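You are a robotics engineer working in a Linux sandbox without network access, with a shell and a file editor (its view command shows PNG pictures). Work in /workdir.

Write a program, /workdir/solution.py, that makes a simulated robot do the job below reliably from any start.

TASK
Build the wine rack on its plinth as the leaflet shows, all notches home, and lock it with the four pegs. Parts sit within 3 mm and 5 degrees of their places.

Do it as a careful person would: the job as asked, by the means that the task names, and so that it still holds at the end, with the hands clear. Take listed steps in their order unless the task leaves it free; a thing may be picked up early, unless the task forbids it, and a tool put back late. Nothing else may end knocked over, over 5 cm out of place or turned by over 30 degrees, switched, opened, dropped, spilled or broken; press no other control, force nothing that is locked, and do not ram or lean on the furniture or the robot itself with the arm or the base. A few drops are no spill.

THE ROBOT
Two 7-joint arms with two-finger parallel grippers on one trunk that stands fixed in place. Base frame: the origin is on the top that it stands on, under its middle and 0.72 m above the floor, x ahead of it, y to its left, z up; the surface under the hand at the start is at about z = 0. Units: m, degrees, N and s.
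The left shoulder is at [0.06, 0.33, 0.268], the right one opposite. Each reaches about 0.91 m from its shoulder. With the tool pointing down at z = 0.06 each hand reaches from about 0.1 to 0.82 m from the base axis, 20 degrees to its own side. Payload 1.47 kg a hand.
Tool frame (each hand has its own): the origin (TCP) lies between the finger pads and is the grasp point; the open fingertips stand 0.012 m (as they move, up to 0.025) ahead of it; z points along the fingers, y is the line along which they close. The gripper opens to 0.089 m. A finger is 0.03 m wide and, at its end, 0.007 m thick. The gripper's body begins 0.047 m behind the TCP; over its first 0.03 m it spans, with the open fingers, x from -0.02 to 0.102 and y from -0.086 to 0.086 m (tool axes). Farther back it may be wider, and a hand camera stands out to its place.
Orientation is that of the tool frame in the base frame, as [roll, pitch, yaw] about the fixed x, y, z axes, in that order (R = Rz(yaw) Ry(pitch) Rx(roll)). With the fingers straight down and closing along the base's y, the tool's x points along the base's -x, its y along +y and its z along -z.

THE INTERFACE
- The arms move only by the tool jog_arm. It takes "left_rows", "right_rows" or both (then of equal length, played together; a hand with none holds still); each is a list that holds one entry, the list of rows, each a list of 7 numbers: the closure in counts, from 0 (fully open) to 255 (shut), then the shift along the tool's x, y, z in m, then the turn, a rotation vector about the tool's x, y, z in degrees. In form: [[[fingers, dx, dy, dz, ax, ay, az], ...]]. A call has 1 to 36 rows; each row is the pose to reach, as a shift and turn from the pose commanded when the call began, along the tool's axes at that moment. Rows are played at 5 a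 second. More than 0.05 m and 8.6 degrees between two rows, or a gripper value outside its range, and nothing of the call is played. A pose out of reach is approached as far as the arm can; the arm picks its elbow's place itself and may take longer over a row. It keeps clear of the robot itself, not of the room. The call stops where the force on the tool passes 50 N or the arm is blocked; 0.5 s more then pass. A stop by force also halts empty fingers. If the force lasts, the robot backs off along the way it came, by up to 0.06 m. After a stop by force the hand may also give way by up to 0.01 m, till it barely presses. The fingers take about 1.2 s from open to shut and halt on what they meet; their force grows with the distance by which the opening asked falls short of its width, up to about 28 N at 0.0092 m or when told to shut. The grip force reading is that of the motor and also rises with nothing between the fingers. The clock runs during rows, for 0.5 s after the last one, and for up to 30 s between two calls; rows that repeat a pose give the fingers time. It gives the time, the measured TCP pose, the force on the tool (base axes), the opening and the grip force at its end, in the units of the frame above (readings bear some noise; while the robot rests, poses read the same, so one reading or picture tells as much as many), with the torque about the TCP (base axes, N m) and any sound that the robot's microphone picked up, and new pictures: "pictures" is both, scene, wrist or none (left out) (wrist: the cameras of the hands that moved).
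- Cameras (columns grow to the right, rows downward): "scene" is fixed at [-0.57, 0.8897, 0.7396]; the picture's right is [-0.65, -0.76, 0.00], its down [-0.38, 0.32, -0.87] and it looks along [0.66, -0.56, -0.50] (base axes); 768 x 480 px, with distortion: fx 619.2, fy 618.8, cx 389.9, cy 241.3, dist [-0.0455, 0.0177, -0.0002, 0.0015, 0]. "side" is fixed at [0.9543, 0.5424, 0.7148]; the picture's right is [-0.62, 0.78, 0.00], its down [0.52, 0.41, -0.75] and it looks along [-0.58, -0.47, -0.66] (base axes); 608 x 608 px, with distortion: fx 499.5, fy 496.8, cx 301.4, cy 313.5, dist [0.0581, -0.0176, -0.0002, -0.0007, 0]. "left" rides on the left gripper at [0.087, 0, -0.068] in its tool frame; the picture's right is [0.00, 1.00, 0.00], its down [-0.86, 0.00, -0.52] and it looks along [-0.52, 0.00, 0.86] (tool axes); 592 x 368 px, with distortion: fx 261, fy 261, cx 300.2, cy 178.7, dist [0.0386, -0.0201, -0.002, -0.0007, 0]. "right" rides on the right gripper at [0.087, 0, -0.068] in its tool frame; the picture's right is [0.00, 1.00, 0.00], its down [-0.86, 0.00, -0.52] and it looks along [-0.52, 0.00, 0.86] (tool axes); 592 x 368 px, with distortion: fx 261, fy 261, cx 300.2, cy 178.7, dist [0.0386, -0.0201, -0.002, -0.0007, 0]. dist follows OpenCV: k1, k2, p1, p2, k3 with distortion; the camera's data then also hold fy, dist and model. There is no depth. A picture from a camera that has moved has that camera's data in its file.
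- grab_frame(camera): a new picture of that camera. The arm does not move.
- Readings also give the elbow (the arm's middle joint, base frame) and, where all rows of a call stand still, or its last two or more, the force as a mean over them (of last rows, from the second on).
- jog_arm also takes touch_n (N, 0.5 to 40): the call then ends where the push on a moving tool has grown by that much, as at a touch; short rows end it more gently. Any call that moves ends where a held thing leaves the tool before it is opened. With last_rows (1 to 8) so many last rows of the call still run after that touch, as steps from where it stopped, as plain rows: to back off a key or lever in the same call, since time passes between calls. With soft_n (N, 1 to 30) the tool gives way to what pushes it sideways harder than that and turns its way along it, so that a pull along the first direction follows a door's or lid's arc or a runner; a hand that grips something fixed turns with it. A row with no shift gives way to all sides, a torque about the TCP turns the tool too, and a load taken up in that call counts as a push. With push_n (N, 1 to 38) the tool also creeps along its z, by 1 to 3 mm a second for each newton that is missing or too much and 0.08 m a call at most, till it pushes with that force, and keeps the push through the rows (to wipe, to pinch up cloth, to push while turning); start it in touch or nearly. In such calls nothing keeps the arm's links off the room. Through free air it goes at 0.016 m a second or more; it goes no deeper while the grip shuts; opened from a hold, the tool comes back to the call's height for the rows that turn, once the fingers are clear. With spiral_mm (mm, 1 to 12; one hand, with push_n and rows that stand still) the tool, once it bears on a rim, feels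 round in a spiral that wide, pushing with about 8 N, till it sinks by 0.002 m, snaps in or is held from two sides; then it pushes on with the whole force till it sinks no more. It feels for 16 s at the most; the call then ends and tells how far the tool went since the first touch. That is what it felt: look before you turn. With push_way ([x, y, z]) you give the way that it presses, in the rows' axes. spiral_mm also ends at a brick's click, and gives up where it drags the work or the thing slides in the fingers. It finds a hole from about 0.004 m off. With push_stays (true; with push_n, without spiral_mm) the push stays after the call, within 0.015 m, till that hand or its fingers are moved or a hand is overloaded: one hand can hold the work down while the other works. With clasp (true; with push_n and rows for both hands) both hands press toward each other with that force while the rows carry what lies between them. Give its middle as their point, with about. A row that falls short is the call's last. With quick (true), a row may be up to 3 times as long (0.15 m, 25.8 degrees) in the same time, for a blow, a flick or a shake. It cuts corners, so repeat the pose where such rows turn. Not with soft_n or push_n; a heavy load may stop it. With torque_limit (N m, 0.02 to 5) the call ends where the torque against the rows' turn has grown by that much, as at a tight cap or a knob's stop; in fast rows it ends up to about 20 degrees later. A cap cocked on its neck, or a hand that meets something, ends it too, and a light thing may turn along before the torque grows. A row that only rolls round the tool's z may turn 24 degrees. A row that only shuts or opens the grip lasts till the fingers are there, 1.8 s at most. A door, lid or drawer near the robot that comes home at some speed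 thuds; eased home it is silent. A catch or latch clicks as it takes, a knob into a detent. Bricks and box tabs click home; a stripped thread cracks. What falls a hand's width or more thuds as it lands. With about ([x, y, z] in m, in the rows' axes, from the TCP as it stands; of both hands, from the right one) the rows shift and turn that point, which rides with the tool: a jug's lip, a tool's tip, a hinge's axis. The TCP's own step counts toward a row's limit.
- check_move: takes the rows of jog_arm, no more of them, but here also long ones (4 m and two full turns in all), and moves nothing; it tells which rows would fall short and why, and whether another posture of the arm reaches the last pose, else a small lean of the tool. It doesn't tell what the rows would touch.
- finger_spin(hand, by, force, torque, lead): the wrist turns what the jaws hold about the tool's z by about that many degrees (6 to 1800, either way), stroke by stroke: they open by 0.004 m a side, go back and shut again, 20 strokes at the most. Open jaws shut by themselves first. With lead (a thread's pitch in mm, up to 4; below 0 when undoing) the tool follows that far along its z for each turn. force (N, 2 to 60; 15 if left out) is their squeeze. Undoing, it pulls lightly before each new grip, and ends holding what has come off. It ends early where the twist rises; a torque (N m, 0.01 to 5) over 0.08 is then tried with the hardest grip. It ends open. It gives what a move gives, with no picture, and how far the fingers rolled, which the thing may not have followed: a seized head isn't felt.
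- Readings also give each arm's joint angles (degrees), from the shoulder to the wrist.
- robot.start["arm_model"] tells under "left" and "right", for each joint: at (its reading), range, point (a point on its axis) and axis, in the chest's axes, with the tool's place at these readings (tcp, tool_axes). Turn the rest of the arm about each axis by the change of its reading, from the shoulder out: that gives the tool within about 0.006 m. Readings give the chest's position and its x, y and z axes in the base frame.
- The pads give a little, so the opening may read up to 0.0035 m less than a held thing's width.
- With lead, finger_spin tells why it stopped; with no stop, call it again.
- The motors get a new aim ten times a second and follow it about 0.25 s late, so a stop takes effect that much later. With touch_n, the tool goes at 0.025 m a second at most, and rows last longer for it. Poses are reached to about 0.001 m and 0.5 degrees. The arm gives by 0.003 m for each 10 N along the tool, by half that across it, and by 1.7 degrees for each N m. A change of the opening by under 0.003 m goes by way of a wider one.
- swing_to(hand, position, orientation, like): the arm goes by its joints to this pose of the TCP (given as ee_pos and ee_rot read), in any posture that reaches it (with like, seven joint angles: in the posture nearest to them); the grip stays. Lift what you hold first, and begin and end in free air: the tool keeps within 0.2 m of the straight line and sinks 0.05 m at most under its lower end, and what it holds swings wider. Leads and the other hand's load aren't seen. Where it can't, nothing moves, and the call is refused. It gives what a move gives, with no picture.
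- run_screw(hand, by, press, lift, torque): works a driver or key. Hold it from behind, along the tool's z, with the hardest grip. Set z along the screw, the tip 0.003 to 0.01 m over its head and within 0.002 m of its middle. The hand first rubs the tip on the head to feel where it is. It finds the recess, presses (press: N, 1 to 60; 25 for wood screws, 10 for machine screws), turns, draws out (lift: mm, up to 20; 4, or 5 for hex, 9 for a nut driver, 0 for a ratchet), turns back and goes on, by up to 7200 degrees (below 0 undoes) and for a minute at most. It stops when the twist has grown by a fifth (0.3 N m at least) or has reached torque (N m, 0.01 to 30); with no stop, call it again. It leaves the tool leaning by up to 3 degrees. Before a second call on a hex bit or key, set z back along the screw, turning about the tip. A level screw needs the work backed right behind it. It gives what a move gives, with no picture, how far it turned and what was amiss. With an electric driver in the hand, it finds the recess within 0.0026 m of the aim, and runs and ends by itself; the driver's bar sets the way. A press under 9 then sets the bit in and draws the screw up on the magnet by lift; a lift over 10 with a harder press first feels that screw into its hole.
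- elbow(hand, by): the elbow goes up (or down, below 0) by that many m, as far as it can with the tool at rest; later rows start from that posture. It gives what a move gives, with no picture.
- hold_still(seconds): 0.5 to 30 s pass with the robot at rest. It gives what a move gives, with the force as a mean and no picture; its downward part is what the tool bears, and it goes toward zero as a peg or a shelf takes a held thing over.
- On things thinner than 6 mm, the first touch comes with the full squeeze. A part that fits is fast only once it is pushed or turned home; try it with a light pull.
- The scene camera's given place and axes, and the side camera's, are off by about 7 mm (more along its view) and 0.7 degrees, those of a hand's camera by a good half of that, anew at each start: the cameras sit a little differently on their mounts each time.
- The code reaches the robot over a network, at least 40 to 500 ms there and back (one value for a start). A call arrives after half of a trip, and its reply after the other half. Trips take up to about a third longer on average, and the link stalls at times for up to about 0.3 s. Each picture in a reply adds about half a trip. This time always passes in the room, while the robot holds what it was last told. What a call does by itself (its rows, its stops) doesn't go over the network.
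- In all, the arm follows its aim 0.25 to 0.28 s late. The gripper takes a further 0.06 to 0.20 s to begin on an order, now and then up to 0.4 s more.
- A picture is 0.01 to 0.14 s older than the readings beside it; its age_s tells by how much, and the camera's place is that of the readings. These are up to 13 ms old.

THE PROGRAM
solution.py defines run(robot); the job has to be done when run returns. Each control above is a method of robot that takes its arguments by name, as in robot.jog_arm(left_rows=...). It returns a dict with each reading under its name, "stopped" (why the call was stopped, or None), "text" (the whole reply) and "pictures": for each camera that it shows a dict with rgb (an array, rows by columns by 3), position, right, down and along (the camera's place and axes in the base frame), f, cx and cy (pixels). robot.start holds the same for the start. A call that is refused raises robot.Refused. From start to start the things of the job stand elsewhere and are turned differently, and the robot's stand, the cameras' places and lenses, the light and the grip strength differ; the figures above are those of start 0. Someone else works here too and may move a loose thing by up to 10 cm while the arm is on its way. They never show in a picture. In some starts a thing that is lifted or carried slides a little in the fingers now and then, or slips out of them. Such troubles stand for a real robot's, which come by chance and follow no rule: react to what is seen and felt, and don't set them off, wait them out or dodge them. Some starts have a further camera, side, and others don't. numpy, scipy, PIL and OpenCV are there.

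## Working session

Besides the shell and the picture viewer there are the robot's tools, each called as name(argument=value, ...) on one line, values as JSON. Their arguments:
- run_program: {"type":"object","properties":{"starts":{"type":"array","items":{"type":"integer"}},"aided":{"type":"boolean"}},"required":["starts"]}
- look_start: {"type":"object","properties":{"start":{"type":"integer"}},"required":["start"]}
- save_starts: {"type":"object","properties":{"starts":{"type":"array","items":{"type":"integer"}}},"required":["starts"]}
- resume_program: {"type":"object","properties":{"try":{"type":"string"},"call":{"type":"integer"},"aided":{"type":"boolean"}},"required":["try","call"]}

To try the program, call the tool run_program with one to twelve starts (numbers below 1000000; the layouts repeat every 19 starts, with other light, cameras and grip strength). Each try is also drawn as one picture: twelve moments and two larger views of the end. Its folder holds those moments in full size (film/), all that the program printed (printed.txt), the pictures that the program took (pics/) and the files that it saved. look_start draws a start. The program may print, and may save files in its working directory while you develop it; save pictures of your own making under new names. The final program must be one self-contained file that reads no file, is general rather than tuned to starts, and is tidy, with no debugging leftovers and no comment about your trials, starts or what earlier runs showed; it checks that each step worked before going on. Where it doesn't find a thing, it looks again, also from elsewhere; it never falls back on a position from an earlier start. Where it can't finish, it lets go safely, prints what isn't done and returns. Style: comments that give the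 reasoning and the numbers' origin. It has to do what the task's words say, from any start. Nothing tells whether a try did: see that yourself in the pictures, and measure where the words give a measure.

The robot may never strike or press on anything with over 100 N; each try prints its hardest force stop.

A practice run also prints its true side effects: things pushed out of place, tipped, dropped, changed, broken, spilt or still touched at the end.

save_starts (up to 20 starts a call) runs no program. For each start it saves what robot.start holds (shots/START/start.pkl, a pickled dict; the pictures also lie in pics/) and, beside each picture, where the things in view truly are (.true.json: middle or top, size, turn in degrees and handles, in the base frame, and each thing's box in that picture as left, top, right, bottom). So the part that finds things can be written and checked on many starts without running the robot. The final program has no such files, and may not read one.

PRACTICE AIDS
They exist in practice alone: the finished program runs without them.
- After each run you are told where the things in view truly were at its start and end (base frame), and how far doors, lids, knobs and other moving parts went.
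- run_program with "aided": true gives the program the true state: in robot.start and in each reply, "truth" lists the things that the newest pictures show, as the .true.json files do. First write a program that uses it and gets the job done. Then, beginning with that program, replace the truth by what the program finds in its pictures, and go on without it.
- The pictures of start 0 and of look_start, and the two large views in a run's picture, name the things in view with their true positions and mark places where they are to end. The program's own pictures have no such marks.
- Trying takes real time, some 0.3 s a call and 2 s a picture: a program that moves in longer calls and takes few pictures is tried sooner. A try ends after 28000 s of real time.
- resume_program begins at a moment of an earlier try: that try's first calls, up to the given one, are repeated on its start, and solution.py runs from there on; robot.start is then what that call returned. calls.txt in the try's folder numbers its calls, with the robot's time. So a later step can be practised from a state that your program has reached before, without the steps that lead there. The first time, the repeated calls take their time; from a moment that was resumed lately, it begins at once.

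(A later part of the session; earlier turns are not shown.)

```bash
cd /workdir && cat src/70_plan.py
```

```text
# ---------------------------------------------------------------- how to take a thing and where to put it

# `before` and `after` are the tool's pose in the thing's frame before and after the fingers have shut: a thing that
# is gripped askew turns into line with the pads. `gap` is the opening to come with, `width` that on the thing.
Grip = collections.namedtuple("Grip", "cost before after gap width")
Pick = collections.namedtuple("Pick", "hand body grip approach back lift rise")
Put = collections.namedtuple("Put", "target postures gap")

PAD = 0.015  # half a finger's width
# How high over a part's lower side the fingertips stay: over the table, and for a runner over its 7 mm groove.
TIP_HEIGHT = {RAIL: 0.005, RUNNER: 0.010, BAR: 0.007, PANEL: 0.073}


def top_at(shape, x):
    return shape.boxes[abs(shape.boxes[:, 0].mean(1) - x) <= np.ptp(shape.boxes[:, 0], axis=1) / 2, 2, 1].max()


@functools.lru_cache(None)
def board_grips(shape, raised):
    """Grips from above on a standing part, the best first.

    Pitch, along the part, lengthens the reach for nothing. Roll does so too, but tips the part toward the hand,
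    for which there is little room between the lugs of a holder (`raised`)."""
    places = {0: 0, 0.0445: 1.5, 0.0891: 3, 0.125: 7} if shape is RAIL else {0: 0, 0.016: 0.7, 0.032: 2, 0.048: 6}
    rolls = (0,) if shape is PANEL else (0, 6, 12) if raised else (0, 10, 18, 26, 34)
    grips = []
    for x, roll, pitch, flip, gap in itertools.product(
            {s * x for x in places for s in (-1, 1)}, {s * r for r in rolls for s in (-1, 1)},
            (0, 12, 24, 36, 48, -12, -24, -36), (0, 180), (0.030, 0.023, 0.019)):
        top, opening = top_at(shape, x), gap + 0.02 * abs(sind(roll))
        tips = max(TIP_HEIGHT[shape], top - 0.033, 0.003 + (opening / 2 + 0.007) * abs(sind(roll))) + PAD * abs(sind(pitch))
        if top - tips < 0.011:
            continue
        pivot = flat(x, 0, (top + tips) / 2, flip)
        hold = shift(z=(tips - top) / 2) @ DOWN @ turn(Y, pitch) @ shift(z=-tip_ahead(THICK))
        cost = places[abs(x)] + (abs(pitch) / 18) ** 1.5 + (pitch < 0) + abs(roll) / 3 + ((0.030 - gap) / 0.006) ** 2
        grips.append(Grip(cost + 0.15 / (top - tips) * 0.2, pivot @ turn(X, roll) @ hold, pivot @ hold, opening, THICK))
    return sorted(grips, key=lambda grip: grip.cost)


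@functools.lru_cache(None)
def odd_grips(shape):
    """Grips for when the usual ones find no room: on a part that leans or lies, or beside the partition."""
    half, height, grips = shape.high[0], shape.high[2], []
    lug = half - (RAIL_SPAN if shape is RAIL else SIDE_SPAN) - NOTCH_WIDTH / 2

    def add(cost, point, inward, closing, width, spare, depth, pitches, aside=0.0, rolls=(0,)):
        """The fingers come `inward` at a point of the surface, till their lowest corner is at `depth`."""
        frame = pose(point, np.c_[np.cross(closing, inward), closing, inward]) @ shift(z=depth / 2)
        for pitch, roll, flip in itertools.product(pitches, rolls, (0, 180)):
            hold = shift(aside, 0, depth / 2 - PAD * abs(sind(pitch))) @ turn(Y, pitch) @ flat(0, 0, -tip_ahead(width), flip)
            grips.append(Grip(cost + abs(pitch) / 12 + abs(roll) / 4 + 0.05 / depth, frame @ turn(X, roll) @ hold, frame @ hold,
                              width + spare + 0.014 * abs(sind(roll)), width))

    for end, face in itertools.product((-1, 1), repeat=2):
        edge, inward = height * (face > 0), -face * Z
        for x in end * np.array((0, 0.0445, 0.0891, 0.132, 0.164) if shape is RAIL else (0, 0.022, 0.044, 0.078))[int(end < 0):]:
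            top, lever = top_at(shape, x), 60 * abs(x)
            for depth, spare in itertools.product((0.026, 0.016, 0.009), (0.014, 0.006)):  # across the thickness
                add(12 + lever + 0.03 / spare, (x, 0, top * (face > 0)), inward, Y, THICK, spare, depth, (0, 20, -20, 40, -40))
            if shape is not PANEL and abs(x) < half - 0.035:  # across the height; a pad's edges meet a scallop 3 mm up
                top += 0.003 * (top < height)
                for spare in (0.016, 0.008):
                    add(18 + abs(lever - 3) + 0.03 / spare, (x, face * THICK / 2, top / 2), -face * Y, Z, top, spare, 0.011,
                        (0, 15, -15, 30, -30), rolls=(0, 15, -15))
        for depth in (0.026, 0.012):  # across the thickness, from an end
            add(24, (end * half, 0, height / 2 + face * max(height / 2 - 0.02, 0)), -end * X, Y, THICK, 0.01, depth, (0, 30, -30))
        if shape.distance(np.array([end * (half - lug - 0.005), 0, edge]) + 0.005 * inward) > 0:
            # A finger goes into a notch, and the two pinch the lug between that and the part's end.
            x = end * (half - lug / 2)
            for aside, pitch in itertools.product((0, 0.011, -0.011), (0, 15, -15, 30, -30)):
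                add(26 + 200 * abs(aside), (x, 0, edge), inward, X, lug, 0.0055, 0.0088 + 0.006 * abs(sind(pitch)), [pitch], aside)
            for side, pitch in itertools.product((-1, 1), (0, 18, -10)):
                add(28, (x, side * THICK / 2, edge), -side * Y, face * side * -X, lug, 0.0055, 0.0105, [pitch],
                    0.0062 + 0.01 * max(sind(pitch), 0))
    return grips


def peg_grips(peg):
    """Grips across a peg's head, the best first.

    The lowest corner of the pads goes up to 6.5 mm below the head's middle, which is 8.5 mm over the table, and the
    head into the middle of the pads' width at that height. For the sake of reach or room the pads may close askew,
    on the head's two rims. That is firm enough to carry the peg to a better place."""
    axis, head = peg.pose[:3, 2], apply(peg.pose, 0.006 * Z)
    lying, heading, to_peg = axis[2] < 0.6, math.degrees(math.atan2(axis[1], axis[0])), inverse(peg.pose)
    grips = []
    for yaw, roll in itertools.product(range(0, 360, 12), (0, 7, -7, 13, -13) if lying else (0, 12, -12, 24, -24)):
        frame = flat(*head, heading + yaw) @ turn(X, roll) @ DOWN
        skew = abs(math.degrees(math.asin(frame[:3, 1] @ axis)))
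        if skew > (50 if lying else 6):
            continue
        for pitch, gap in itertools.product((0, 12, 24, 36, 48, -12, -24), (0.034, 0.027)):
            deepest = min(0.0065, 0.007 - lying * (gap / 2 + 0.007) * abs(sind(roll)))
            for depth in (deepest, deepest - 0.0025):
                if depth > 0.002:
                    inward = min(depth / math.tan(2 * math.radians(max(abs(pitch), 1))), PAD)
                    side = np.sign(pitch)
                    tool = frame @ shift(-side * inward, 0, depth) @ turn(Y, pitch) @ shift(side * PAD, 0, -tip_ahead(0.018))
                    cost = (abs(pitch) / 15) ** 1.5 + abs(roll) / 7 + (skew > 6) * (9 + skew / 6) + 2 * (gap < 0.03)
                    grips.append(Grip(cost + 0.02 / depth - 3, to_peg @ tool, to_peg @ tool, gap, 2 * PEG_RADIUS))
    return sorted(grips, key=lambda grip: grip.cost)


def firm(shape, hold):
    """Whether a hold (the tool's pose in the thing's frame) will do for building in, and not just for carrying."""
    if shape is PEG:
        return abs(hold[2, 1]) < sind(8)
    # From farther out, the arm's half degree moves a rail's far notch by over 2 mm. A lug bears only the lightest part.
    return from_above(shape, hold) and abs(hold[0, 3]) < 0.11 and (shape is RUNNER or abs(hold[1, 1]) > 0.7)


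def from_above(shape, hold):
    """Whether the hand is over a thing when that is put down as it should rest."""
    return (laid(shape, stance(shape), inverse(hold)) @ hold)[2, 2] < -0.55


def tumbled(body):
    """Whether a part does something other than stand on the table or in a holder."""
    return body.shape in LAYERS and (body.pose[2, 2] < cosd(6) or body.pose[2, 3] > 0.014)


# `slot` is a part's pose in the plinth's frame. It first meets its seat `entry` above that and is let go at `release`.
Place = collections.namedtuple("Place", "number layer shape slot entry release")


def rack_places():
    """All places in the leaflet's order. Each joint takes up the depth of two notches."""
    places, z = [], GROOVE_FLOOR
    for layer, shape in enumerate(LAYERS):
        slots = [flat(0, s * SIDE_SPAN, z, 0) if shape is RAIL else flat(s * RAIL_SPAN, 0, z, 90) for s in (-1, 1)]
        places += [(layer, shape, slot, 2 * NOTCH_DEPTH if layer else PLINTH_TOP - z, 0.0) for slot in slots]
        z += shape.high[2] - 2 * NOTCH_DEPTH
    # A peg is let go 16 mm short of home, when it is through the bar and the pads are still clear of that.
    places += [(len(LAYERS), PEG, slot @ shift(s * SIDE_SPAN, 0, BAR.high[2]), PEG_SHAFT, 0.016) for slot in slots for s in (-1, 1)]
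    return [Place(number, *place) for number, place in enumerate(places)]


PLACES = rack_places()
HOVER = 0.028  # over the first touch: the room kept on the way, and a little more


def stance(shape):
    """How a thing rests on the table: a part stands, a peg lies on the rim of its head and on its tip."""
    return shift(z=0.0089) @ turn(Y, 82.5) if shape is PEG else np.eye(4)


class Planner(Watcher):
    """Finds grips and postures for taking a thing and putting it somewhere."""

    def __init__(self, robot):
        super().__init__(robot)
        self.caught = {}  # parts that held on when lifted, and the end by which they did

    def snug(self, hand, tools, gap, near=None, skip=()):
        """Postures for tool poses close to things, or None if the arm doesn't reach or the hand doesn't fit.

        All balls are grown by about a quarter, which leaves 1 mm at the pads and 14 mm at the arm."""
        balls, arm = hand_balls(gap), self.arms[hand]
        wrists = apply_all(tools, -arm.length * Z[None])[:, 0]
        if np.linalg.norm(wrists - arm.shoulder, axis=1).max() > 0.72:  # 0.645 of arm and 0.076 of the wrist's crank
            return None
        centres, radii = apply_all(tools, balls[:, :3]), balls[:, 3] * 1.27
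        if self.gaps(centres, radii, skip).min() < 0 or between_balls(centres, radii, self.fixed[hand]).min() < 0:
            return None
        for first in sorted(arm.postures(tools[0]), key=lambda q: abs(q[4]) if near is None else abs(q - near).sum())[:2]:
            postures = self.line_postures(hand, tools, first)
            if postures is None or any(h == hand and abs(postures - q).max(1).min() < 12 for h, q in self.shunned):
                continue
            if self.clearance(hand, postures, gap, skip=skip, grow=1.27).min() >= 0:
                return postures
        return None

    def plan_pick(self, hand, body, grip):
        """Comes in along the fingers, and lifts till the thing is clear of its neighbours."""
        at, load = body.pose @ grip.before, (body, inverse(grip.after))
        if self.snug(hand, [at], grip.gap) is None:
            return None
        for back in (0.075, 0.11, 0.15):
            approach = self.snug(hand, [at @ shift(z=-d) for d in np.linspace(0, back, round(back / 0.018) + 1)], grip.gap)
            if approach is None:
                return None
            if self.clearance(hand, approach[-1], grip.gap)[0] > 0.02:
                break
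        else:
            return None
        outline = apply(body.pose, body.shape.balls[:, :3])
        tops = [apply(b.pose, box_corners(b.shape.boxes))[..., 2].max() for b in self.bodies
                if b is not body and b.base is None and b.shape in KIT and b.shape is not LEAFLET and b.distance(outline).min() < 0.05]
        height = max([0.02] + tops) + 0.035 - outline[:, 2].min()
        around = [body] + [b for b in self.all(BLOCK) if body.shape is PEG]  # a peg may stand in a hole of the block
        inward = unit((self.arms[hand].shoulder - at[:3, 3]) * (1, 1, 0))
        for rise in (height * Z, height * Z + 0.02 * inward, height * Z - 0.02 * inward, 0.6 * height * Z,
                     0.01 * Z - back * at[:3, 2]):
            tools = [shift(*(rise * share)) @ at for share in np.linspace(0, 1, 6)]
            lift = self.snug(hand, tools[1:], grip.width, approach[0], [body])
            if lift is None:
                continue
            carried = self.gaps(apply_all([t @ load[1] for t in tools[1:]], body.shape.balls[:, :3]), body.shape.balls[:, 3], around)
            if carried.min() > -0.003 and self.clearance(hand, lift[-1], grip.width, load)[0] > 0.015:
                return Pick(hand, body, grip, approach[::-1], back, lift, rise)
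        return None

    def plan_put(self, hand, load, target, above, near=None):
        """Comes straight down from `above`, opens and leaves along the fingers."""
        body, in_hand = load
        at, by_lug = target @ inverse(in_hand), body.shape is not PEG and abs(in_hand[1, 0]) > 0.7
        width = 0.018 if by_lug or body.shape is PEG else THICK
        down = self.snug(hand, [shift(z=z) @ at for z in (0, above / 2, above)], width, near, [body])
        if down is None or self.clearance(hand, down[-1], width, load)[0] < 0.008:
            return None
        for gap in (width + 0.006,) if by_lug else (width + 0.016, width + 0.008):
            away = self.snug(hand, [at @ shift(z=-d) for d in (0, 0.03, 0.06)], gap, down[0], [body])
            if away is not None:
                return Put(target, np.vstack([down[::-1], away]), gap)
        return None

    def best_put(self, hand, load, targets, above):
        """Of several places, or turns of one, the one with the least contorted arm."""
        options = [(self.arms[hand].posture(shift(z=above) @ target @ inverse(load[1])), target) for target in targets]
        options = sorted((option for option in options if option[0] is not None), key=lambda option: strain(option[0]))
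        return next(filter(None, (self.plan_put(hand, load, target, above) for _, target in options)), None)

    def picks(self, bodies):
        """All ways to take one of some things, the best grips first."""
        options = []
        for body in bodies:
            grips = peg_grips(body) if body.shape is PEG else board_grips(body.shape, body.pose[2, 3] > 0.0045)
            if body.shape is RUNNER or tumbled(body):
                grips = [g for g in grips + odd_grips(body.shape) if body.pose[2, :3] @ g.before[:3, 2] < -0.3]
            if body in self.caught:  # pulled from anywhere else, it would only tilt and jam harder
                end = apply(inverse(body.pose), self.caught[body])[0]
                grips = [grip._replace(cost=grip.cost + 200 * abs(grip.after[0, 3] - end)) for grip in grips]
            options += [(hand, body, grip) for hand in HANDS for grip in grips]
        return sorted(options, key=lambda option: option[2].cost)

    def plan_move(self, bodies, targets, above):
        """The easiest pick of one of the things with which one of the targets can be reached, or None."""
        puts, found, worst = {}, [], np.inf
        for hand, body, grip in self.picks([body for body in bodies if body not in self.caught]):
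            if grip.cost > worst or len(found) > 7:
                break
            key = hand, grip.after.round(4).tobytes()
            pick = puts.get(key, True) and firm(body.shape, grip.after) and self.plan_pick(hand, body, grip)
            if pick and key not in puts:
                puts[key] = self.best_put(hand, (body, inverse(grip.after)), targets, above)
            if pick and puts[key]:
                found.append((grip.cost + strain(pick.approach[-1]) + strain(puts[key].postures[0]), pick))
                worst = min(worst, found[-1][0] - 0.5)
        return min(found, key=lambda item: item[0])[1] if found else None

    def spots(self, body, near):
        """Free places on the table for a thing to wait, the handiest first. Each is a list of its turns there."""
        grid = apply(self.bench.pose, [(x, y, 0) for x in np.arange(-0.6, 0.61, 0.04) for y in np.arange(-0.32, 0.33, 0.04)])
        reach = np.array([np.linalg.norm((grid - arm.shoulder)[:, :2], axis=1) for arm in self.arms.values()])
        awkward = np.maximum(abs(reach - 0.46) - 0.14, 0)  # from 0.32 to 0.60 m a hand can take any turn
        merit = awkward.min(0) + 0.3 * awkward.max(0) + 0.05 * np.linalg.norm(grid - near, axis=1)
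        from_rack = self.plinth.distance(grid + 0.01 * Z)
        merit += np.maximum(0.16 - from_rack, 0)  # the finished rack is as tall as the hand and wrist are long
        balls = body.shape.balls
        taken = []
        for point in grid[np.argsort(merit)]:
            if all(np.linalg.norm(point - other_point) > 0.06 for other_point in taken):
                turns = [flat(*point[:2], 0, yaw) @ stance(body.shape) for yaw in range(0, 360, 30)]
                centres = apply_all(turns, balls[:, :3])
                free = self.gaps(centres, balls[:, 3], (body, self.bench)) > 0.03
                free &= between_balls(centres, balls[:, 3], self.fixed["left"]) > 0.06
                free &= (abs(apply(inverse(self.bench.pose), centres)[..., :2]) < (0.61, 0.35)).all((1, 2))
                if free.any():
                    taken.append(point)
                    yield [where for where, ok in zip(turns, free) if ok]

    def plan_wait(self, body, holds, useful):
        """One of some holds (hand, pose in it), a pose on the table that passes the test `useful`, and the put there."""
        for turns in itertools.islice(self.spots(body, body.middle), 25):
            tests = 0
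            for where in turns:
                for hand, in_hand in holds:
                    put = self.plan_put(hand, (body, in_hand), laid(body.shape, where, in_hand), 0.06)
                    if put and strain(put.postures[0]) < 2.5:
                        if useful(where):
                            return hand, in_hand, where, put
                        tests += 1
                        break
                if tests > 2:
                    break
        return None

    def plan_handover(self, hand, load):
        """Where in the air the other hand can take a part from this one by a usual grip, or None.

        Gives the postures with which this hand then backs off, the other's grip, and its postures on the way in."""
        body, taker, hold = load[0], other(hand), inverse(load[1])
        giving, taking = hand_balls(0.04), hand_balls(0.03)
        giving, options = np.c_[apply(hold, giving[:, :3]), giving[:, 3]], []
        for grip in board_grips(body.shape, False):
            if grip.gap == 0.03 and firm(body.shape, grip.after):
                centres = apply_all([grip.after @ shift(z=-d) for d in (0, 0.04)], taking[:, :3])
                tips, rest = (between_balls(centres[:, part], taking[part, 3], giving).min() for part in (taking[:, 3] < 0.01, taking[:, 3] >= 0.01))
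                if tips > 0.015 and rest > 0.035:
                    options.append((grip.cost - 100 * min(rest, 0.07), grip))
        # Low down and off the rack, so that nothing comes to harm should the part fall.
        points = np.array(list(itertools.product((0.3, 0.38, 0.46, 0.54), (0, 0.1, -0.1, 0.2, -0.2), (0.1, 0.17, 0.25, 0.33, 0.42))))
        points = points[(abs(apply(inverse(self.bench.pose), points)[:, :2]) < (0.55, 0.3)).all(1)]
        merit = points[:, 2] + 0.3 * abs(points[:, 1]) + np.maximum(0.15 - self.plinth.distance(points * (1, 1, 0)), 0)
        for point in points[np.argsort(merit)]:
            for _, grip in sorted(options, key=lambda option: option[0])[:6]:
                tilts = [turn(X, tilt) for tilt in range(0, 360, 15)]
                tilt = min(tilts, key=lambda t: max((t @ hold)[2, 2], (t @ grip.after)[2, 2]))  # both hands point down
                for yaw in range(0, 360, 30):
                    where = flat(*point, yaw) @ tilt @ shift(*-(hold + grip.after)[:3, 3] / 2)
                    out = self.snug(hand, [where @ hold @ shift(z=-d) for d in (0, 0.045, 0.09)], 0.04, skip=[body])
                    if out is None or strain(out[0]) > 2 or self.clearance(hand, out[0], 0.04, load)[0] < 0.025:
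                        continue
                    back = self.snug(taker, [where @ grip.after @ shift(z=-d) for d in (0, 0.045, 0.09)], grip.gap, skip=[body])
                    if back is None or strain(back[0]) > 2 or self.clearance(taker, back, grip.gap, skip=[body]).min() < 0.025:
                        continue
                    (mine, radii, on_arm), (theirs, _, _) = self.balls(hand, out, 0.04), self.balls(taker, back, 0.04)
                    pairs = ((mine, theirs[0]), (theirs, mine[0]))
                    if all(between_balls(a[:, :on_arm], radii[:on_arm], np.c_[b, radii]).min() > 0.05 for a, b in pairs):
                        return out, grip, back[::-1]
        return None


def laid(shape, where, in_hand):
    """The pose in which a thing is let go to rest at `where`: 2 mm higher, or as much as keeps the pads off the table.

    A peg may be rolled at will, so the hand is made as upright as can be."""
    if shape is not PEG:
        return shift(z=0.002) @ where
    down, fingers = -where[2, :3], in_hand[2, :3]  # both in the peg's axes
    target = where @ turn(Z, math.degrees(math.atan2(down[1], down[0]) - math.atan2(fingers[1], fingers[0])))
    lowest = apply(target @ inverse(in_hand), box_corners(finger_boxes(0.034)[:2]))[..., 2].min()
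    return shift(z=np.clip(0.003 - lowest, 0.002, 0.015)) @ target


def strain(q):
    """How awkward a posture is: elbow stretched or folded, forearm rolled, wrist straight, last joint near its end."""
    return max(45 - q[3], q[3] - 150, 0) / 10 + abs(q[4]) / 90 + max(35 - abs(q[5]), 0) / 15 + max(abs(q[6]) - 140, 0) / 20
```

```bash
cd /workdir && cat src/80_work.py
```

```text
# ---------------------------------------------------------------- taking and putting

IN_PADS = play(4, 0.3, 4, 0.4, 3, 0.4)  # in the tool's axes: a thing may slide and turn between the pads, no more
SLID = play(4, 0.3, 4, 0.4, 0.4, 0.4)  # the same for a peg that only its own hand sees, which would misjudge a turn
SHIFTED = play(1, 1, 0.4, 0.1, 0.1, 0.3)  # the plinth, which is loose
SEATED = play(0.4, 0.4, 0.3, 0.4, 0.1, 0.2)  # what the play in the notches allows
HOME = 0.002  # a part counts as home within this; on a notch's edge it stands 10 mm higher


class Worker(Planner):
    """Takes things and puts them down or into the rack, checking each step."""

    def __init__(self, robot):
        super().__init__(robot)
        self.built = {}  # number of a place: the body in it

    def sagged(self, hand):
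        """Poses to which a part in a hand may have slid down or swung between the pads."""
        if not self.held[hand] or self.held[hand][0].shape is PEG:
            return []
        body, pads = self.held[hand][0], self.tool(hand) @ shift(z=0.015)
        down = unit(-pads[2, :3] * (1, 0, 1))
        return [pads @ shift(*(down * way)) @ turn(Y, angle) @ inverse(pads) @ body.pose
                for angle in (0, 5, -5, 11, -11, 18, -18) for way in (0, 0.007, 0.014, 0.021, 0.028)][1:]

    def grasp(self, hand, body, grip, weights):
        """Comes in on a thing in stages, looking at it before each, and shuts the fingers on it."""
        self.views, giver = [], other(hand)
        for distances, options in (((0.05,), {"pace": 0.015}), ((0.018, 0), {"pace": 0.005, "touch_n": 5})):
            self.look(hand)
            if not self.measure(body, self.views, weights, 9, self.sagged(giver)):
                raise Trouble("the %s is not where it was" % body)
            if self.held[giver]:
                self.held[giver] = body, inverse(self.tool(giver)) @ body.pose
            at = body.pose @ grip.before
            stopped = self.creep(hand, at, -at[:3, 2], distances, **options)
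        self.note("  down", stopped, inverse(at) @ self.tool(hand), self.force(hand))
        if apart(at, self.tool(hand))[0] > 0.003:
            self.shunned.append((hand, self.joints(hand)))
            raise Trouble("the fingers did not get to the %s: %s" % (body, stopped))
        self.step(hand, gap=0, rest=1)
        miss = untwist(inverse(at) @ self.tool(hand))
        self.note("  shut", self.gap(hand), self.last[hand + "_grip_force"], twist(miss), self.force(hand))
        if abs(self.gap(hand) - grip.width) > 0.005:
            self.shunned.append((hand, self.joints(hand)))
            self.step(hand, gap=grip.gap, rest=1)
            raise Trouble("the fingers did not shut on the %s" % body)
        # The pads bring the thing into their middle plane; within that plane it stays where it was.
        self.held[hand], self.views = (body, inverse(grip.after @ twist(miss * (1, 0, 1, 0, 1, 0)))), []

    def ready(self, hand, gap):
        """Gives an empty hand an opening, where there is room for that."""
        self.withdraw(hand)
        if abs(self.gap(hand) - gap) > 0.002:
            self.step(hand, gap=gap)

    def take(self, pick):
        hand, body, grip = pick[:3]
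        self.note("take", hand, body, grip.cost, grip.before, grip.gap, body.pose)
        self.ready(hand, grip.gap)
        self.go(hand, pick.approach[0], then=[*pick.approach, *pick.lift])
        try:
            self.grasp(hand, body, grip, resting(body))
        except Trouble:
            self.lose(body)
            raise
        self.lift(pick)

    def hand_over(self, hand, out, grip, approach):
        """Holds a part out, has the other hand take it, and backs off."""
        body, taker = self.held[hand][0], other(hand)
        self.note("hand over", hand, out[0], approach[0], grip.after)
        self.ready(taker, grip.gap)
        self.go(hand, out[0], then=out)
        self.go(taker, approach[0], yields=False)
        try:
            self.grasp(taker, body, grip, play(4, 4, 4, 4, 3, 3))
        except Trouble:
            self.shunned.append((taker, approach[0]))
            self.line(taker, self.arms[taker].forward(approach[0])[0], pace=0.015)
            raise
        self.held[hand] = None
        self.step(hand, gap=self.gap(hand) + 0.008, rest=1)
        self.note("  given", self.force(hand), self.force(taker), self.torque(taker))
        self.step(hand, shift(z=-0.09), pace=0.015)

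    def lift(self, pick):
        """Lifts by feel. No part weighs over 2 N, so more pull or a strong torque means that it is caught on something.

        It is then put back, to be pulled off from right over the catch. A notch that sits on a holder's lug takes 14 N."""
        hand, body, start = pick.hand, pick.body, self.tool(pick.hand)
        freeing = self.caught.pop(body, None) is not None
        for rise in (0.012 * unit(pick.rise), pick.rise):
            stopped = self.line(hand, shift(*rise) @ start, pace=0.005, touch_n=22 if freeing else 7)
            tipping = self.torque(hand) @ body.pose[:3, 1]
            self.note("  lift", stopped, self.gap(hand), self.force(hand), tipping)
            if not freeing and abs(tipping) > 0.35 or stopped not in (None, "out of reach"):
                break
        else:
            return
        self.line(hand, start, pace=0.005, touch_n=25)
        self.release(hand, pick.grip.gap)
        self.lose(body)
        self.caught[body] = apply(body.pose, np.sign(tipping) * body.shape.high[0] * X)
        raise Trouble("the %s is caught on something" % body)

    def align(self, hand, place, slot, watched):
        """Measures the held thing and its seat in the same pictures, so that the cameras' errors drop out."""
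        body, in_hand = self.held[hand]
        views = [self.look(other(hand))] if watched else []
        views.append(self.look(hand))
        if not self.measure(self.plinth, views, SHIFTED):
            self.lose(self.plinth)
            raise Trouble("the rack is not where it was")
        weights = about(IN_PADS if watched or body.shape is not PEG else SLID, in_hand)
        self.measure(body, views[:1], weights, 12, self.sagged(hand))
        if not self.measure(body, views, weights, 5) and body.shape is not PEG:  # the fingers may hide most of a peg
            raise Trouble("the %s is not seen in the hand" % body.shape.name)
        self.held[hand] = body, inverse(views[-1].tool) @ body.pose
        self.note("  in hand", in_hand, self.held[hand][1])
        return self.seat(place, slot, views)

    def seat(self, place, slot, views):
        """Where a thing has to go: the plinth's groove, the notches of the two parts under it, or a bar's hole."""
        seat = self.plinth.pose @ slot
        offsets = []
        for number in [p.number for p in PLACES if p.layer == place.layer - 1]:
            part = self.built[number]
            planned = part.pose
            span = RAIL_SPAN if part.shape is RAIL else SIDE_SPAN
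            notch = min(((s * span, 0, part.shape.high[2]) for s in (-1, 1)), key=lambda n: np.linalg.norm(apply(planned, n) - seat[:3, 3]))
            if place.shape is not PEG or np.linalg.norm(apply(planned, notch) - seat[:3, 3]) < 0.03:
                self.measure(part, views, SEATED, 4)
                offsets.append([apply(inverse(seat) @ where, notch) for where in (planned, part.pose)])
                part.pose = planned
        if not offsets:
            return seat
        planned, found = np.moveaxis(offsets, 1, 0)
        yaw = math.degrees(np.ptp(planned[:, 0]) and np.diff(found[:, 1])[0] / np.diff(planned[:, 0])[0])
        return seat @ flat(*(found - planned).mean(0), yaw)

    def release(self, hand, gap, leave=True):
        body, in_hand = self.held[hand]
        body.pose, self.held[hand], self.views = self.tool(hand) @ in_hand, None, []
        self.step(hand, gap=gap, rest=1)
        if leave:
            self.step(hand, shift(z=-0.06), pace=0.015)

    def height(self, hand, seat):
        return (self.tool(hand) @ self.held[hand][1])[2, 3] - seat[2, 3]

    def log(self, tag, hand, seat, *more):
        self.note("  " + tag, inverse(seat) @ self.tool(hand) @ self.held[hand][1], self.force(hand), self.torque(hand), *more)

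    def sink(self, hand, seat):
        """Lowers what the hand holds till it bears on something. Returns whether it is then home."""
        way = self.tool(hand)[:3, :3].T @ Z * -(self.height(hand, seat) + 0.005)
        stopped = self.step(hand, pose(way), pace=0.002, touch_n=7)
        self.log("sink", hand, seat, bool(stopped))
        return self.height(hand, seat) < HOME

    def wiggle(self, hand, seat, radius):
        """Pushes down lightly and moves the thing about in a small loop, till the notches' lead-ins take it."""
        to_tool = inverse(self.tool(hand))
        centre = shift(z=self.height(hand, seat)) @ seat @ inverse(self.held[hand][1])
        loop = [shift(radius * cosd(a), radius * sind(a)) for a in range(0, 361, 45)] + [np.eye(4)] * 3
        stopped = self.jog(hand, [untwist(to_tool @ move @ centre) for move in loop], push_n=4, push_way=(-to_tool[:3, 2]).tolist())
        self.log("wiggle", hand, seat, stopped)

    def insert(self, hand, place, seat):
        """Lowers what the hand holds onto its seat and feels about there. Returns whether it went home.

        A peg's tip finds its hole from 1.5 mm off. Dragged over the bar it would stick and swing the peg between
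        the pads, so it is lifted from try to try, first to the two sides toward which it can swing."""
        at, over = seat @ inverse(self.held[hand][1]), place.entry - place.release
        self.creep(hand, at, Z, over + np.array([0.014, 0.007, 0.002]), pace=0.006)
        self.log("creep", hand, seat)
        for attempt, angle in enumerate((90, 270, 30, 210, 150, 330)[:6 if place.shape is PEG else 2]):
            if self.sink(hand, seat):
                return True
            if place.shape is PEG and self.height(hand, seat) > over - 0.003:
                aside = apply(turn(Z, angle), 0.0022 * unit(at[:3, 1] * (1, 1, 0)))
                self.creep(hand, shift(*aside) @ at, Z, over + np.array([0.005, 0.002]), pace=0.006)
            else:
                self.wiggle(hand, seat, 0.0018 if attempt else 0.001)
        return self.sink(hand, seat)

    def fit_in(self, hand, place, put):
        body = self.held[hand][0]
        slot = inverse(self.plinth.pose) @ put.target
        self.note("fit", hand, place.shape.name, slot, put.postures[0])
        self.go(hand, put.postures[0], then=put.postures)
        end = 0 if body.shape is PEG else body.shape.high[0] - 0.02
        points = apply(put.target, [(x, 0, place.entry + 0.02 if end else -0.01) for x in (-end, end)])
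        watched = self.stand_by(hand, points, self.tool(hand)[:3, 1], put.postures)
        self.note("  watched", watched, self.joints(other(hand)))
        for _ in range(3):
            seat = self.align(hand, place, slot, watched)
            if self.insert(hand, place, seat):
                break
            self.slide(hand, (place.entry - place.release + HOVER - self.height(hand, seat)) * Z, pace=0.008)
        else:
            self.shunned.append((hand, put.postures[0]))
            raise Trouble("the %s does not go in" % body.shape.name)
        self.release(hand, put.gap, leave=body.shape is not PEG)
        body.base, body.on_base = self.plinth, shift(z=-place.release) @ slot
        self.built[place.number] = body
        if body.shape is not PEG or not self.press(hand, body):
            views = [self.look(h) for h in HANDS if watched or h == hand]
            self.measure(self.plinth, views, SHIFTED)
            self.check(place.number, views)

    def press(self, hand, peg):
        """Pushes a peg home with the lower edge of the shut fingers, 3 mm past the middle of its head.

        They aim 6 mm too deep, which gives 5 to 10 N. Returns whether the head stopped them at the right height."""
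        tool = self.tool(hand)
        edge = np.array([-math.copysign(PAD, tool[2, 0]), 0, tip_ahead(0)])
        over = apply(peg.pose, PEG_HEAD * Z) + 0.003 * tool[:3, 2] * (1, 1, 0)
        at = pose(over - tool[:3, :3] @ edge, tool[:3, :3])
        clear = at[2, 3] - tool[2, 3] + 0.022  # over the head, should it have stayed where it was let go
        self.slide(hand, clear * Z, pace=0.01)
        self.line(hand, shift(z=0.022) @ at, gap=0, pace=0.002, rest=2)
        self.line(hand, shift(z=-0.006) @ at, pace=0.002, touch_n=10)
        self.note("  press", inverse(at) @ self.tool(hand), (self.tool(hand) - at)[2, 3], self.force(hand))
        home = abs(self.tool(hand)[2, 3] - at[2, 3]) < HOME + 0.0005
        self.slide(hand, 0.02 * Z, pace=0.01)
        self.step(hand, shift(z=-0.05), gap=0.03, pace=0.015)
        return home

    def check(self, number, views):
        """Makes sure that a built part is home at both ends. If it isn't, it counts as loose again."""
        body = self.built[number]
        planned = body.pose
        seen = self.measure(body, views, play(2, 2, 8, 2, 3, 1), 12)
        ends = apply(inverse(planned) @ body.pose, np.outer((-1, 1), body.shape.high * X))
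        if seen and abs(ends[:, 2]).max() < HOME + 0.0005:
            body.pose = planned
            return
        body.base, body.pose = None, body.pose
        del self.built[number]
        if not seen:
            self.lose(body)
        raise Trouble("the %s is not home" % body)

    def set_down(self, hand, where, put):
        """Lowers what the hand holds to rest at `where`, by feel, and looks at how it came to rest."""
        body = self.held[hand][0]
        self.note("set down", hand, body.shape.name, put.target)
        self.go(hand, put.postures[0], then=put.postures)
        at = put.target @ inverse(self.held[hand][1])
        stopped = self.creep(hand, at, Z, (0.02, -0.002), pace=0.004, touch_n=3)
        self.log("down", hand, put.target, stopped)
        self.release(hand, put.gap)
        body.pose = where
        if not self.measure(body, [self.look(hand)], resting(body), 12):
            self.lose(body)
            raise Trouble("the %s is not where it was put" % body)
```

```bash
cd /workdir && cat src/85_build.py src/90_run.py; cat dev/x_common.py dev/x_build.py dev/x_drop.py dev/final.py dev/log.sh dev/sub.py
```

```text
# ---------------------------------------------------------------- the job

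class Builder(Worker):
    """Works through the leaflet one step at a time, each chosen from how things stand."""

    def __init__(self, robot):
        super().__init__(robot)
        self.peg_spots = []  # where a peg can still be taken when the rack stands

    def open_places(self):
        """The empty places of the lowest layer that has any."""
        empty = [place for place in PLACES if place.number not in self.built]
        return [place for place in empty if place.layer == empty[0].layer]

    def loose(self, shape):
        return [body for body in self.lying_about() if body.shape is shape and body.base is None]

    def targets(self, places):
        """The poses in which a part may be let go at some places, and from how high it comes."""
        turns = range(0, 360, 30) if places[0].shape is PEG else (0, 180)
        poses = [shift(z=p.release) @ self.plinth.pose @ p.slot @ turn(Z, a) for p in places for a in turns]
        return poses, places[0].entry - places[0].release + HOVER

    @contextlib.contextmanager
    def finished(self):
        """Plans in the room as it will be when only the pegs are left."""
        bodies = self.bodies
        self.bodies = [b for b in bodies if b.shape not in LAYERS]
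        self.bodies += [Body(p.shape, self.plinth.pose @ p.slot, self.plinth) for p in PLACES if p.shape is not PEG]
        try:
            yield
        finally:
            self.bodies = bodies

    def test_of_spots(self, shape):
        """A test of whether a thing that waits at some pose can be brought from there to its place."""
        places = [p for p in PLACES if p.shape is shape and p.number not in self.built]
        targets = self.targets([p for p in places if p.layer == places[0].layer])
        room = self.finished if shape is PEG else contextlib.nullcontext
        body, grips, tried = Body(shape, stance(shape)), [], set()
        with room():
            for hand, _, grip in self.picks([body]):
                key = hand, grip.after.round(4).tobytes()
                if firm(shape, grip.after) and key not in tried and len(grips) < 10:
                    if all(h != hand or apart(g.after, grip.after)[1] > 5 for h, g in grips):
                        tried.add(key)
                        grips += [(hand, grip)] * bool(self.best_put(hand, (body, inverse(grip.after)), *targets))

        def useful(where):
            body.pose = where
            with room():
                return any(self.plan_pick(hand, body, grip) for hand, grip in grips)
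        return useful

    def plan_relay(self, bodies):
        """A pick with which one of the things can be put where it is easier to get, or None."""
        for body in bodies:
            picks = []
            for hand, _, grip in self.picks([body]):
                fit_for = body.shape is not PEG or from_above(PEG, grip.after)
                if fit_for and all(p.hand != hand or apart(p.grip.before, grip.before)[1] > 25 for p in picks):
                    picks += filter(None, [self.plan_pick(hand, body, grip)])
                    if len(picks) > 4:
                        break
            holds = [(pick.hand, inverse(pick.grip.after)) for pick in picks]
            upright = [hold for hold in holds if from_above(body.shape, inverse(hold[1]))]
            wait = upright and self.plan_wait(body, upright, self.test_of_spots(body.shape))
            for pick, (hand, in_hand) in zip(picks, holds):
                if in_hand is wait[1] if wait else body.shape is not PEG and self.plan_handover(hand, (body, in_hand)):
                    return pick
        return None

    def walled_in(self):
        """The pegs that the finished rack would keep the hands from."""
        pegs = []
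        with self.finished():
            for peg in self.loose(PEG):
                if not any(apart(peg.pose, spot)[0] < 0.003 for spot in self.peg_spots):
                    if any(self.plan_pick(*option) for option in self.picks([peg]) if firm(PEG, option[2].after)):
                        self.peg_spots.append(peg.pose)
                    else:
                        pegs.append(peg)
        return pegs

    def deliver(self, hand):
        """Builds in what a hand holds or, if that can't be done now or with this grip, puts it down."""
        (body, in_hand), places = self.held[hand], self.open_places()
        ready = body.shape is places[0].shape and firm(body.shape, inverse(in_hand))
        put = ready and self.best_put(hand, self.held[hand], *self.targets(places))
        if put:
            place = min(places, key=lambda p: apart(self.plinth.pose @ p.slot, put.target)[0])
            return self.fit_in(hand, place, put)
        upright = [(hand, in_hand)] * int(from_above(body.shape, inverse(in_hand)))
        wait = upright and self.plan_wait(body, upright, self.test_of_spots(body.shape))
        handover = not wait and body.shape is not PEG and self.plan_handover(hand, self.held[hand])
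        if handover:
            return self.hand_over(hand, *handover)
        wait = wait or self.plan_wait(body, [(hand, in_hand)], lambda where: True)
        if wait is None:
            self.shunned = []
            raise Trouble("no place to put the %s down" % body.shape.name)
        return self.set_down(hand, *wait[2:])

    def in_the_way(self):
        """The loose things that have tumbled, and so may bear on others, or that lie on the plinth or the rack."""
        local = {body: apply(inverse(self.plinth.pose) @ body.pose, body.shape.balls[:, :3])
                 for shape in dict.fromkeys((*LAYERS, PEG)) for body in self.loose(shape)}
        return [body for body, points in local.items() if tumbled(body) or (abs(points[:, :2]) < PLINTH.high[:2]).all(1).any()]

    def advance(self):
        """Does the next thing that needs doing."""
        if self.lost:
            return self.search()
        for hand in HANDS:
            if self.held[hand]:
                return self.deliver(hand)
        places = self.open_places()
        due, in_the_way = self.loose(places[0].shape), self.in_the_way()
        pick = self.plan_move([body for body in due if body in in_the_way], *self.targets(places))
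        pick = pick or self.plan_relay(in_the_way) or places[0].shape is not PEG and self.plan_relay(self.walled_in())
        pick = pick or self.plan_move(due, *self.targets(places)) or self.plan_relay(due)
        if not pick:
            self.shunned = []
            raise Trouble("no way to bring a %s to its place" % places[0].shape.name)
        return self.take(pick)

    def build(self):
        """Goes on till all is built, or till one part has met with 10 setbacks or taken 30 steps."""
        most = steps = setbacks = 0
        while len(self.built) < len(PLACES):
            try:
                self.advance()
            except Trouble as trouble:
                setbacks += 1
                if setbacks >= 10:
                    raise
                print("Setback:", trouble)
            steps += 1
            if len(self.built) > most:
                most, steps, setbacks, self.shunned = len(self.built), 0, 0, []
            if steps >= 30:
                raise Trouble("no headway")

    def let_go(self, hand):
        """Puts down what a hand holds: on a free place if there is a way to one, else where it is, by feel."""
        wait = self.plan_wait(self.held[hand][0], [(hand, self.held[hand][1])], lambda where: True)
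        if wait:
            with contextlib.suppress(Trouble):
                self.set_down(hand, *wait[2:])
        if self.held[hand]:
            self.slide(hand, -self.tool(hand)[2, 3] * Z, pace=0.012, touch_n=4)
            self.release(hand, self.gap(hand) + 0.01)

    def finish(self):
        """Leaves both hands empty and well clear of the rack, and tells what isn't done."""
        self.shunned = []
        for hand in HANDS:
            with contextlib.suppress(Trouble):
                if self.held[hand]:
                    self.let_go(hand)
                if self.built:
                    self.retire(hand, np.c_[apply(self.plinth.pose, [(x, 0, 0.17) for x in (-0.08, 0.08)]), (0.2, 0.2)])
        missing = collections.Counter(place.shape.name for place in PLACES if place.number not in self.built)
        if missing:
            print("Not built in:", ", ".join("%d x %s" % (count, name) for name, count in missing.items()))
        else:
            print("The rack is built and pegged.")


def run(robot):
    builder = Builder(robot)
    try:
        builder.survey()
        builder.build()
    except Trouble as trouble:
        print("Stopped:", trouble)
    finally:
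        builder.finish()

import pickle,time,os,traceback
def desc(T):
    e=Rotation.from_matrix(T[:3,:3]).as_euler('xyz',degrees=True); return '(%.1f %.1f %.1f | %.2f %.2f %.2f)'%(*T[:3,3]*1000,*e)
LOG=open('log.txt','w',buffering=1)
def fmt(x):
    if isinstance(x,np.ndarray): return desc(x) if x.shape==(4,4) else np.array2string(x,precision=4,suppress_small=True)
    if isinstance(x,(float,np.floating)): return '%.3f'%x
    if isinstance(x,(tuple,list)): return '['+' '.join(fmt(a) for a in x)+']'
    return str(x)
class Counted:
    def __init__(s,r,n=0):
        s.r=r; s.n=n; s.Refused=r.Refused; s.start=dict(r.start)
    def __getattr__(s,name):
        if name.startswith('__'): raise AttributeError(name)
        f=getattr(s.r,name)
        def call(**kw):
            s.n+=1; return f(**kw)
        return call
def note(self,*w): LOG.write('%6.1f #%d %s\n'%(self.last['clock'],self.robot.n,' '.join(fmt(x) for x in w)))
Watcher.note=note
_trouble=Trouble.__init__
def _tinit(self,*a): LOG.write('       TROUBLE %s\n'%a); _trouble(self,*a)
Trouble.__init__=_tinit
os.makedirs('views',exist_ok=True)
_look=Watcher.look
def look(self,hand):
    v=_look(self,hand); v.n=self.robot.n; v.hand=hand
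    d={k:x for k,x in v.__dict__.items() if k not in('camera','smooth','_cells','free')}; d['free']=cv2.imencode('.png',v.free)[1]
    c=v.camera; d['cam']=(c.error,c.table,c.mount); d['bodies']=[(b.shape.name,b.pose) for b in self.bodies if b.shape.colour]
    d['last']={k:x for k,x in self.last.items() if k not in('pictures','text','arm_model')}
    d['held']={h:x and (self.bodies.index(x[0]),x[1]) for h,x in self.held.items()}
    pickle.dump(d,open('views/%03d.pkl'%v.n,'wb')); return v
Watcher.look=look
SHAPES={s.name:s for s in list(KIT)+[BENCH]}
class _P(pickle.Pickler):
    def __init__(s,f): super().__init__(f); s.objs=[]
    def persistent_id(s,o):
        if isinstance(o,Shape): return ('s',o.name)
        if isinstance(o,Place): return ('p',o.number)
        if isinstance(o,(Body,Camera)):
            if not any(o is x for x in s.objs): s.objs.append(o)
            return (type(o).__name__,[o is x for x in s.objs].index(True))
class _U(pickle.Unpickler):
    def __init__(s,f): super().__init__(f); s.objs={}
    def persistent_load(s,p):
        if p[0]=='s': return SHAPES[p[1]]
        if p[0]=='p': return PLACES[p[1]]
        c=globals()[p[0]]; return s.objs.setdefault(p[1],c.__new__(c))
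SKIP=('robot','arms','arm_balls','fixed','views','last')
def checkpoint(w):
    os.makedirs('cp',exist_ok=True)
    d={k:x for k,x in w.__dict__.items() if k not in SKIP}; d['last']={k:x for k,x in w.last.items() if k not in('pictures','arm_model')}
    with open('cp/%03d.pkl'%w.robot.n,'wb') as f:
        p=_P(f); p.dump(d); i=0
        while i<len(p.objs): p.dump(p.objs[i].__dict__); i+=1
    w.note('== checkpoint',len(w.built),'cpu',round(time.process_time()))
def restore(w,path):
    with open(path,'rb') as f:
        u=_U(f); d=u.load(); i=0
        while i<len(u.objs): x=u.load(); u.objs[i].__dict__.update(x); i+=1
    w.__dict__.update(d); w.views=[]; return w
def begin(robot,resume):
    if resume:
        r=Counted(robot,resume[1]); r.start=dict(pickle.load(open('/workdir/runs/%s/start.pkl'%resume[0],'rb')))
    else: r=Counted(robot)
    pickle.dump({k:x for k,x in r.start.items() if k!='pictures'},open('start.pkl','wb'))
    w=Builder(r)
    if resume: restore(w,'/workdir/runs/%s/cp/%03d.pkl'%tuple(resume))
    else: w.survey()
    return w
RESUME=None
_advance=Builder.advance
def advance(self):
    checkpoint(self); return _advance(self)
Builder.advance=advance
def run(robot):
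    w=begin(robot,RESUME)
    try: w.build()
    except Trouble as e: print('GAVE UP',e)
    checkpoint(w); w.finish()
    print(len(w.built),w.last['clock'],round(time.process_time()))
def let_fall(w,hand):
    w.note('## DROP',hand,w.held[hand][0].shape.name,w.tool(hand)@w.held[hand][1])
    g=w.gap(hand); w.step(hand,gap=g+0.012,rest=1); w.step(hand,gap=0,rest=1)
    if w.held[hand]:
        w.step(hand,gap=g+0.012,rest=1); w.step(hand,shift(z=-0.04)); w.step(hand,gap=0,rest=1)
# builds the clean solution.py from src (drops the notes)
import glob,re,ast
s=''.join(open(f).read() for f in sorted(glob.glob('/workdir/src/*.py')))
s=re.sub(r'    def note\(self, \*what\):\n        pass\n\n','',s)
s=re.sub(r'    def log\(self, tag.*\n.*\n\n','',s)
s=re.sub(r'(?m)^ *self\.(note|log)\(.*\n','',s)
t=ast.parse(s)
for f in ast.walk(t):
    if isinstance(f,ast.FunctionDef):
        st={n.id for n in ast.walk(f) if isinstance(n,ast.Name) and isinstance(n.ctx,ast.Store)}|{a.arg for a in f.args.args}
        ld={n.id for n in ast.walk(f) if isinstance(n,ast.Name) and isinstance(n.ctx,ast.Load)}
        if st-ld-{'_','self'}: print('unused in',f.name,st-ld-{'_','self'})
names=[n.name for n in ast.walk(t) if isinstance(n,(ast.FunctionDef,ast.ClassDef))]+[x.id for n in t.body if isinstance(n,ast.Assign) for x in ast.walk(n) if isinstance(x,ast.Name) and isinstance(x.ctx,ast.Store)]
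for n in set(names):
    if len(re.findall(r'\b%s\b'%n,s))<2 and not n.startswith('__'): print('never used',n)
open('/workdir/solution.py','w').write(s); print(s.count('\n'),'lines; longest',max(map(len,s.split('\n'))))
#!/bin/bash
# log.sh run [from-call] : log without the survey
awk -v n=${2:-0} '{c=$2; sub("#","",c)} /found/ && !on {next} /checkpoint/ {on=1} c+0>=n || /TROUBLE/' /workdir/runs/$1/log.txt | cut -c1-${3:-200}
def sub(f,a,b):
    f='/workdir/src/'+f if not f.startswith('dev') else '/workdir/'+f
    s=open(f).read(); assert s.count(a)==1,(f,a,s.count(a)); open(f,'w').write(s.replace(a,b))
def between(f,a,b,new):
    f='/workdir/src/'+f if not f.startswith('dev') else '/workdir/'+f
    s=open(f).read(); assert s.count(a)==1,(f,a,s.count(a)); i=s.index(a); j=s.index(b,i+1) if b else len(s); open(f,'w').write(s[:i]+new+s[j:])
```

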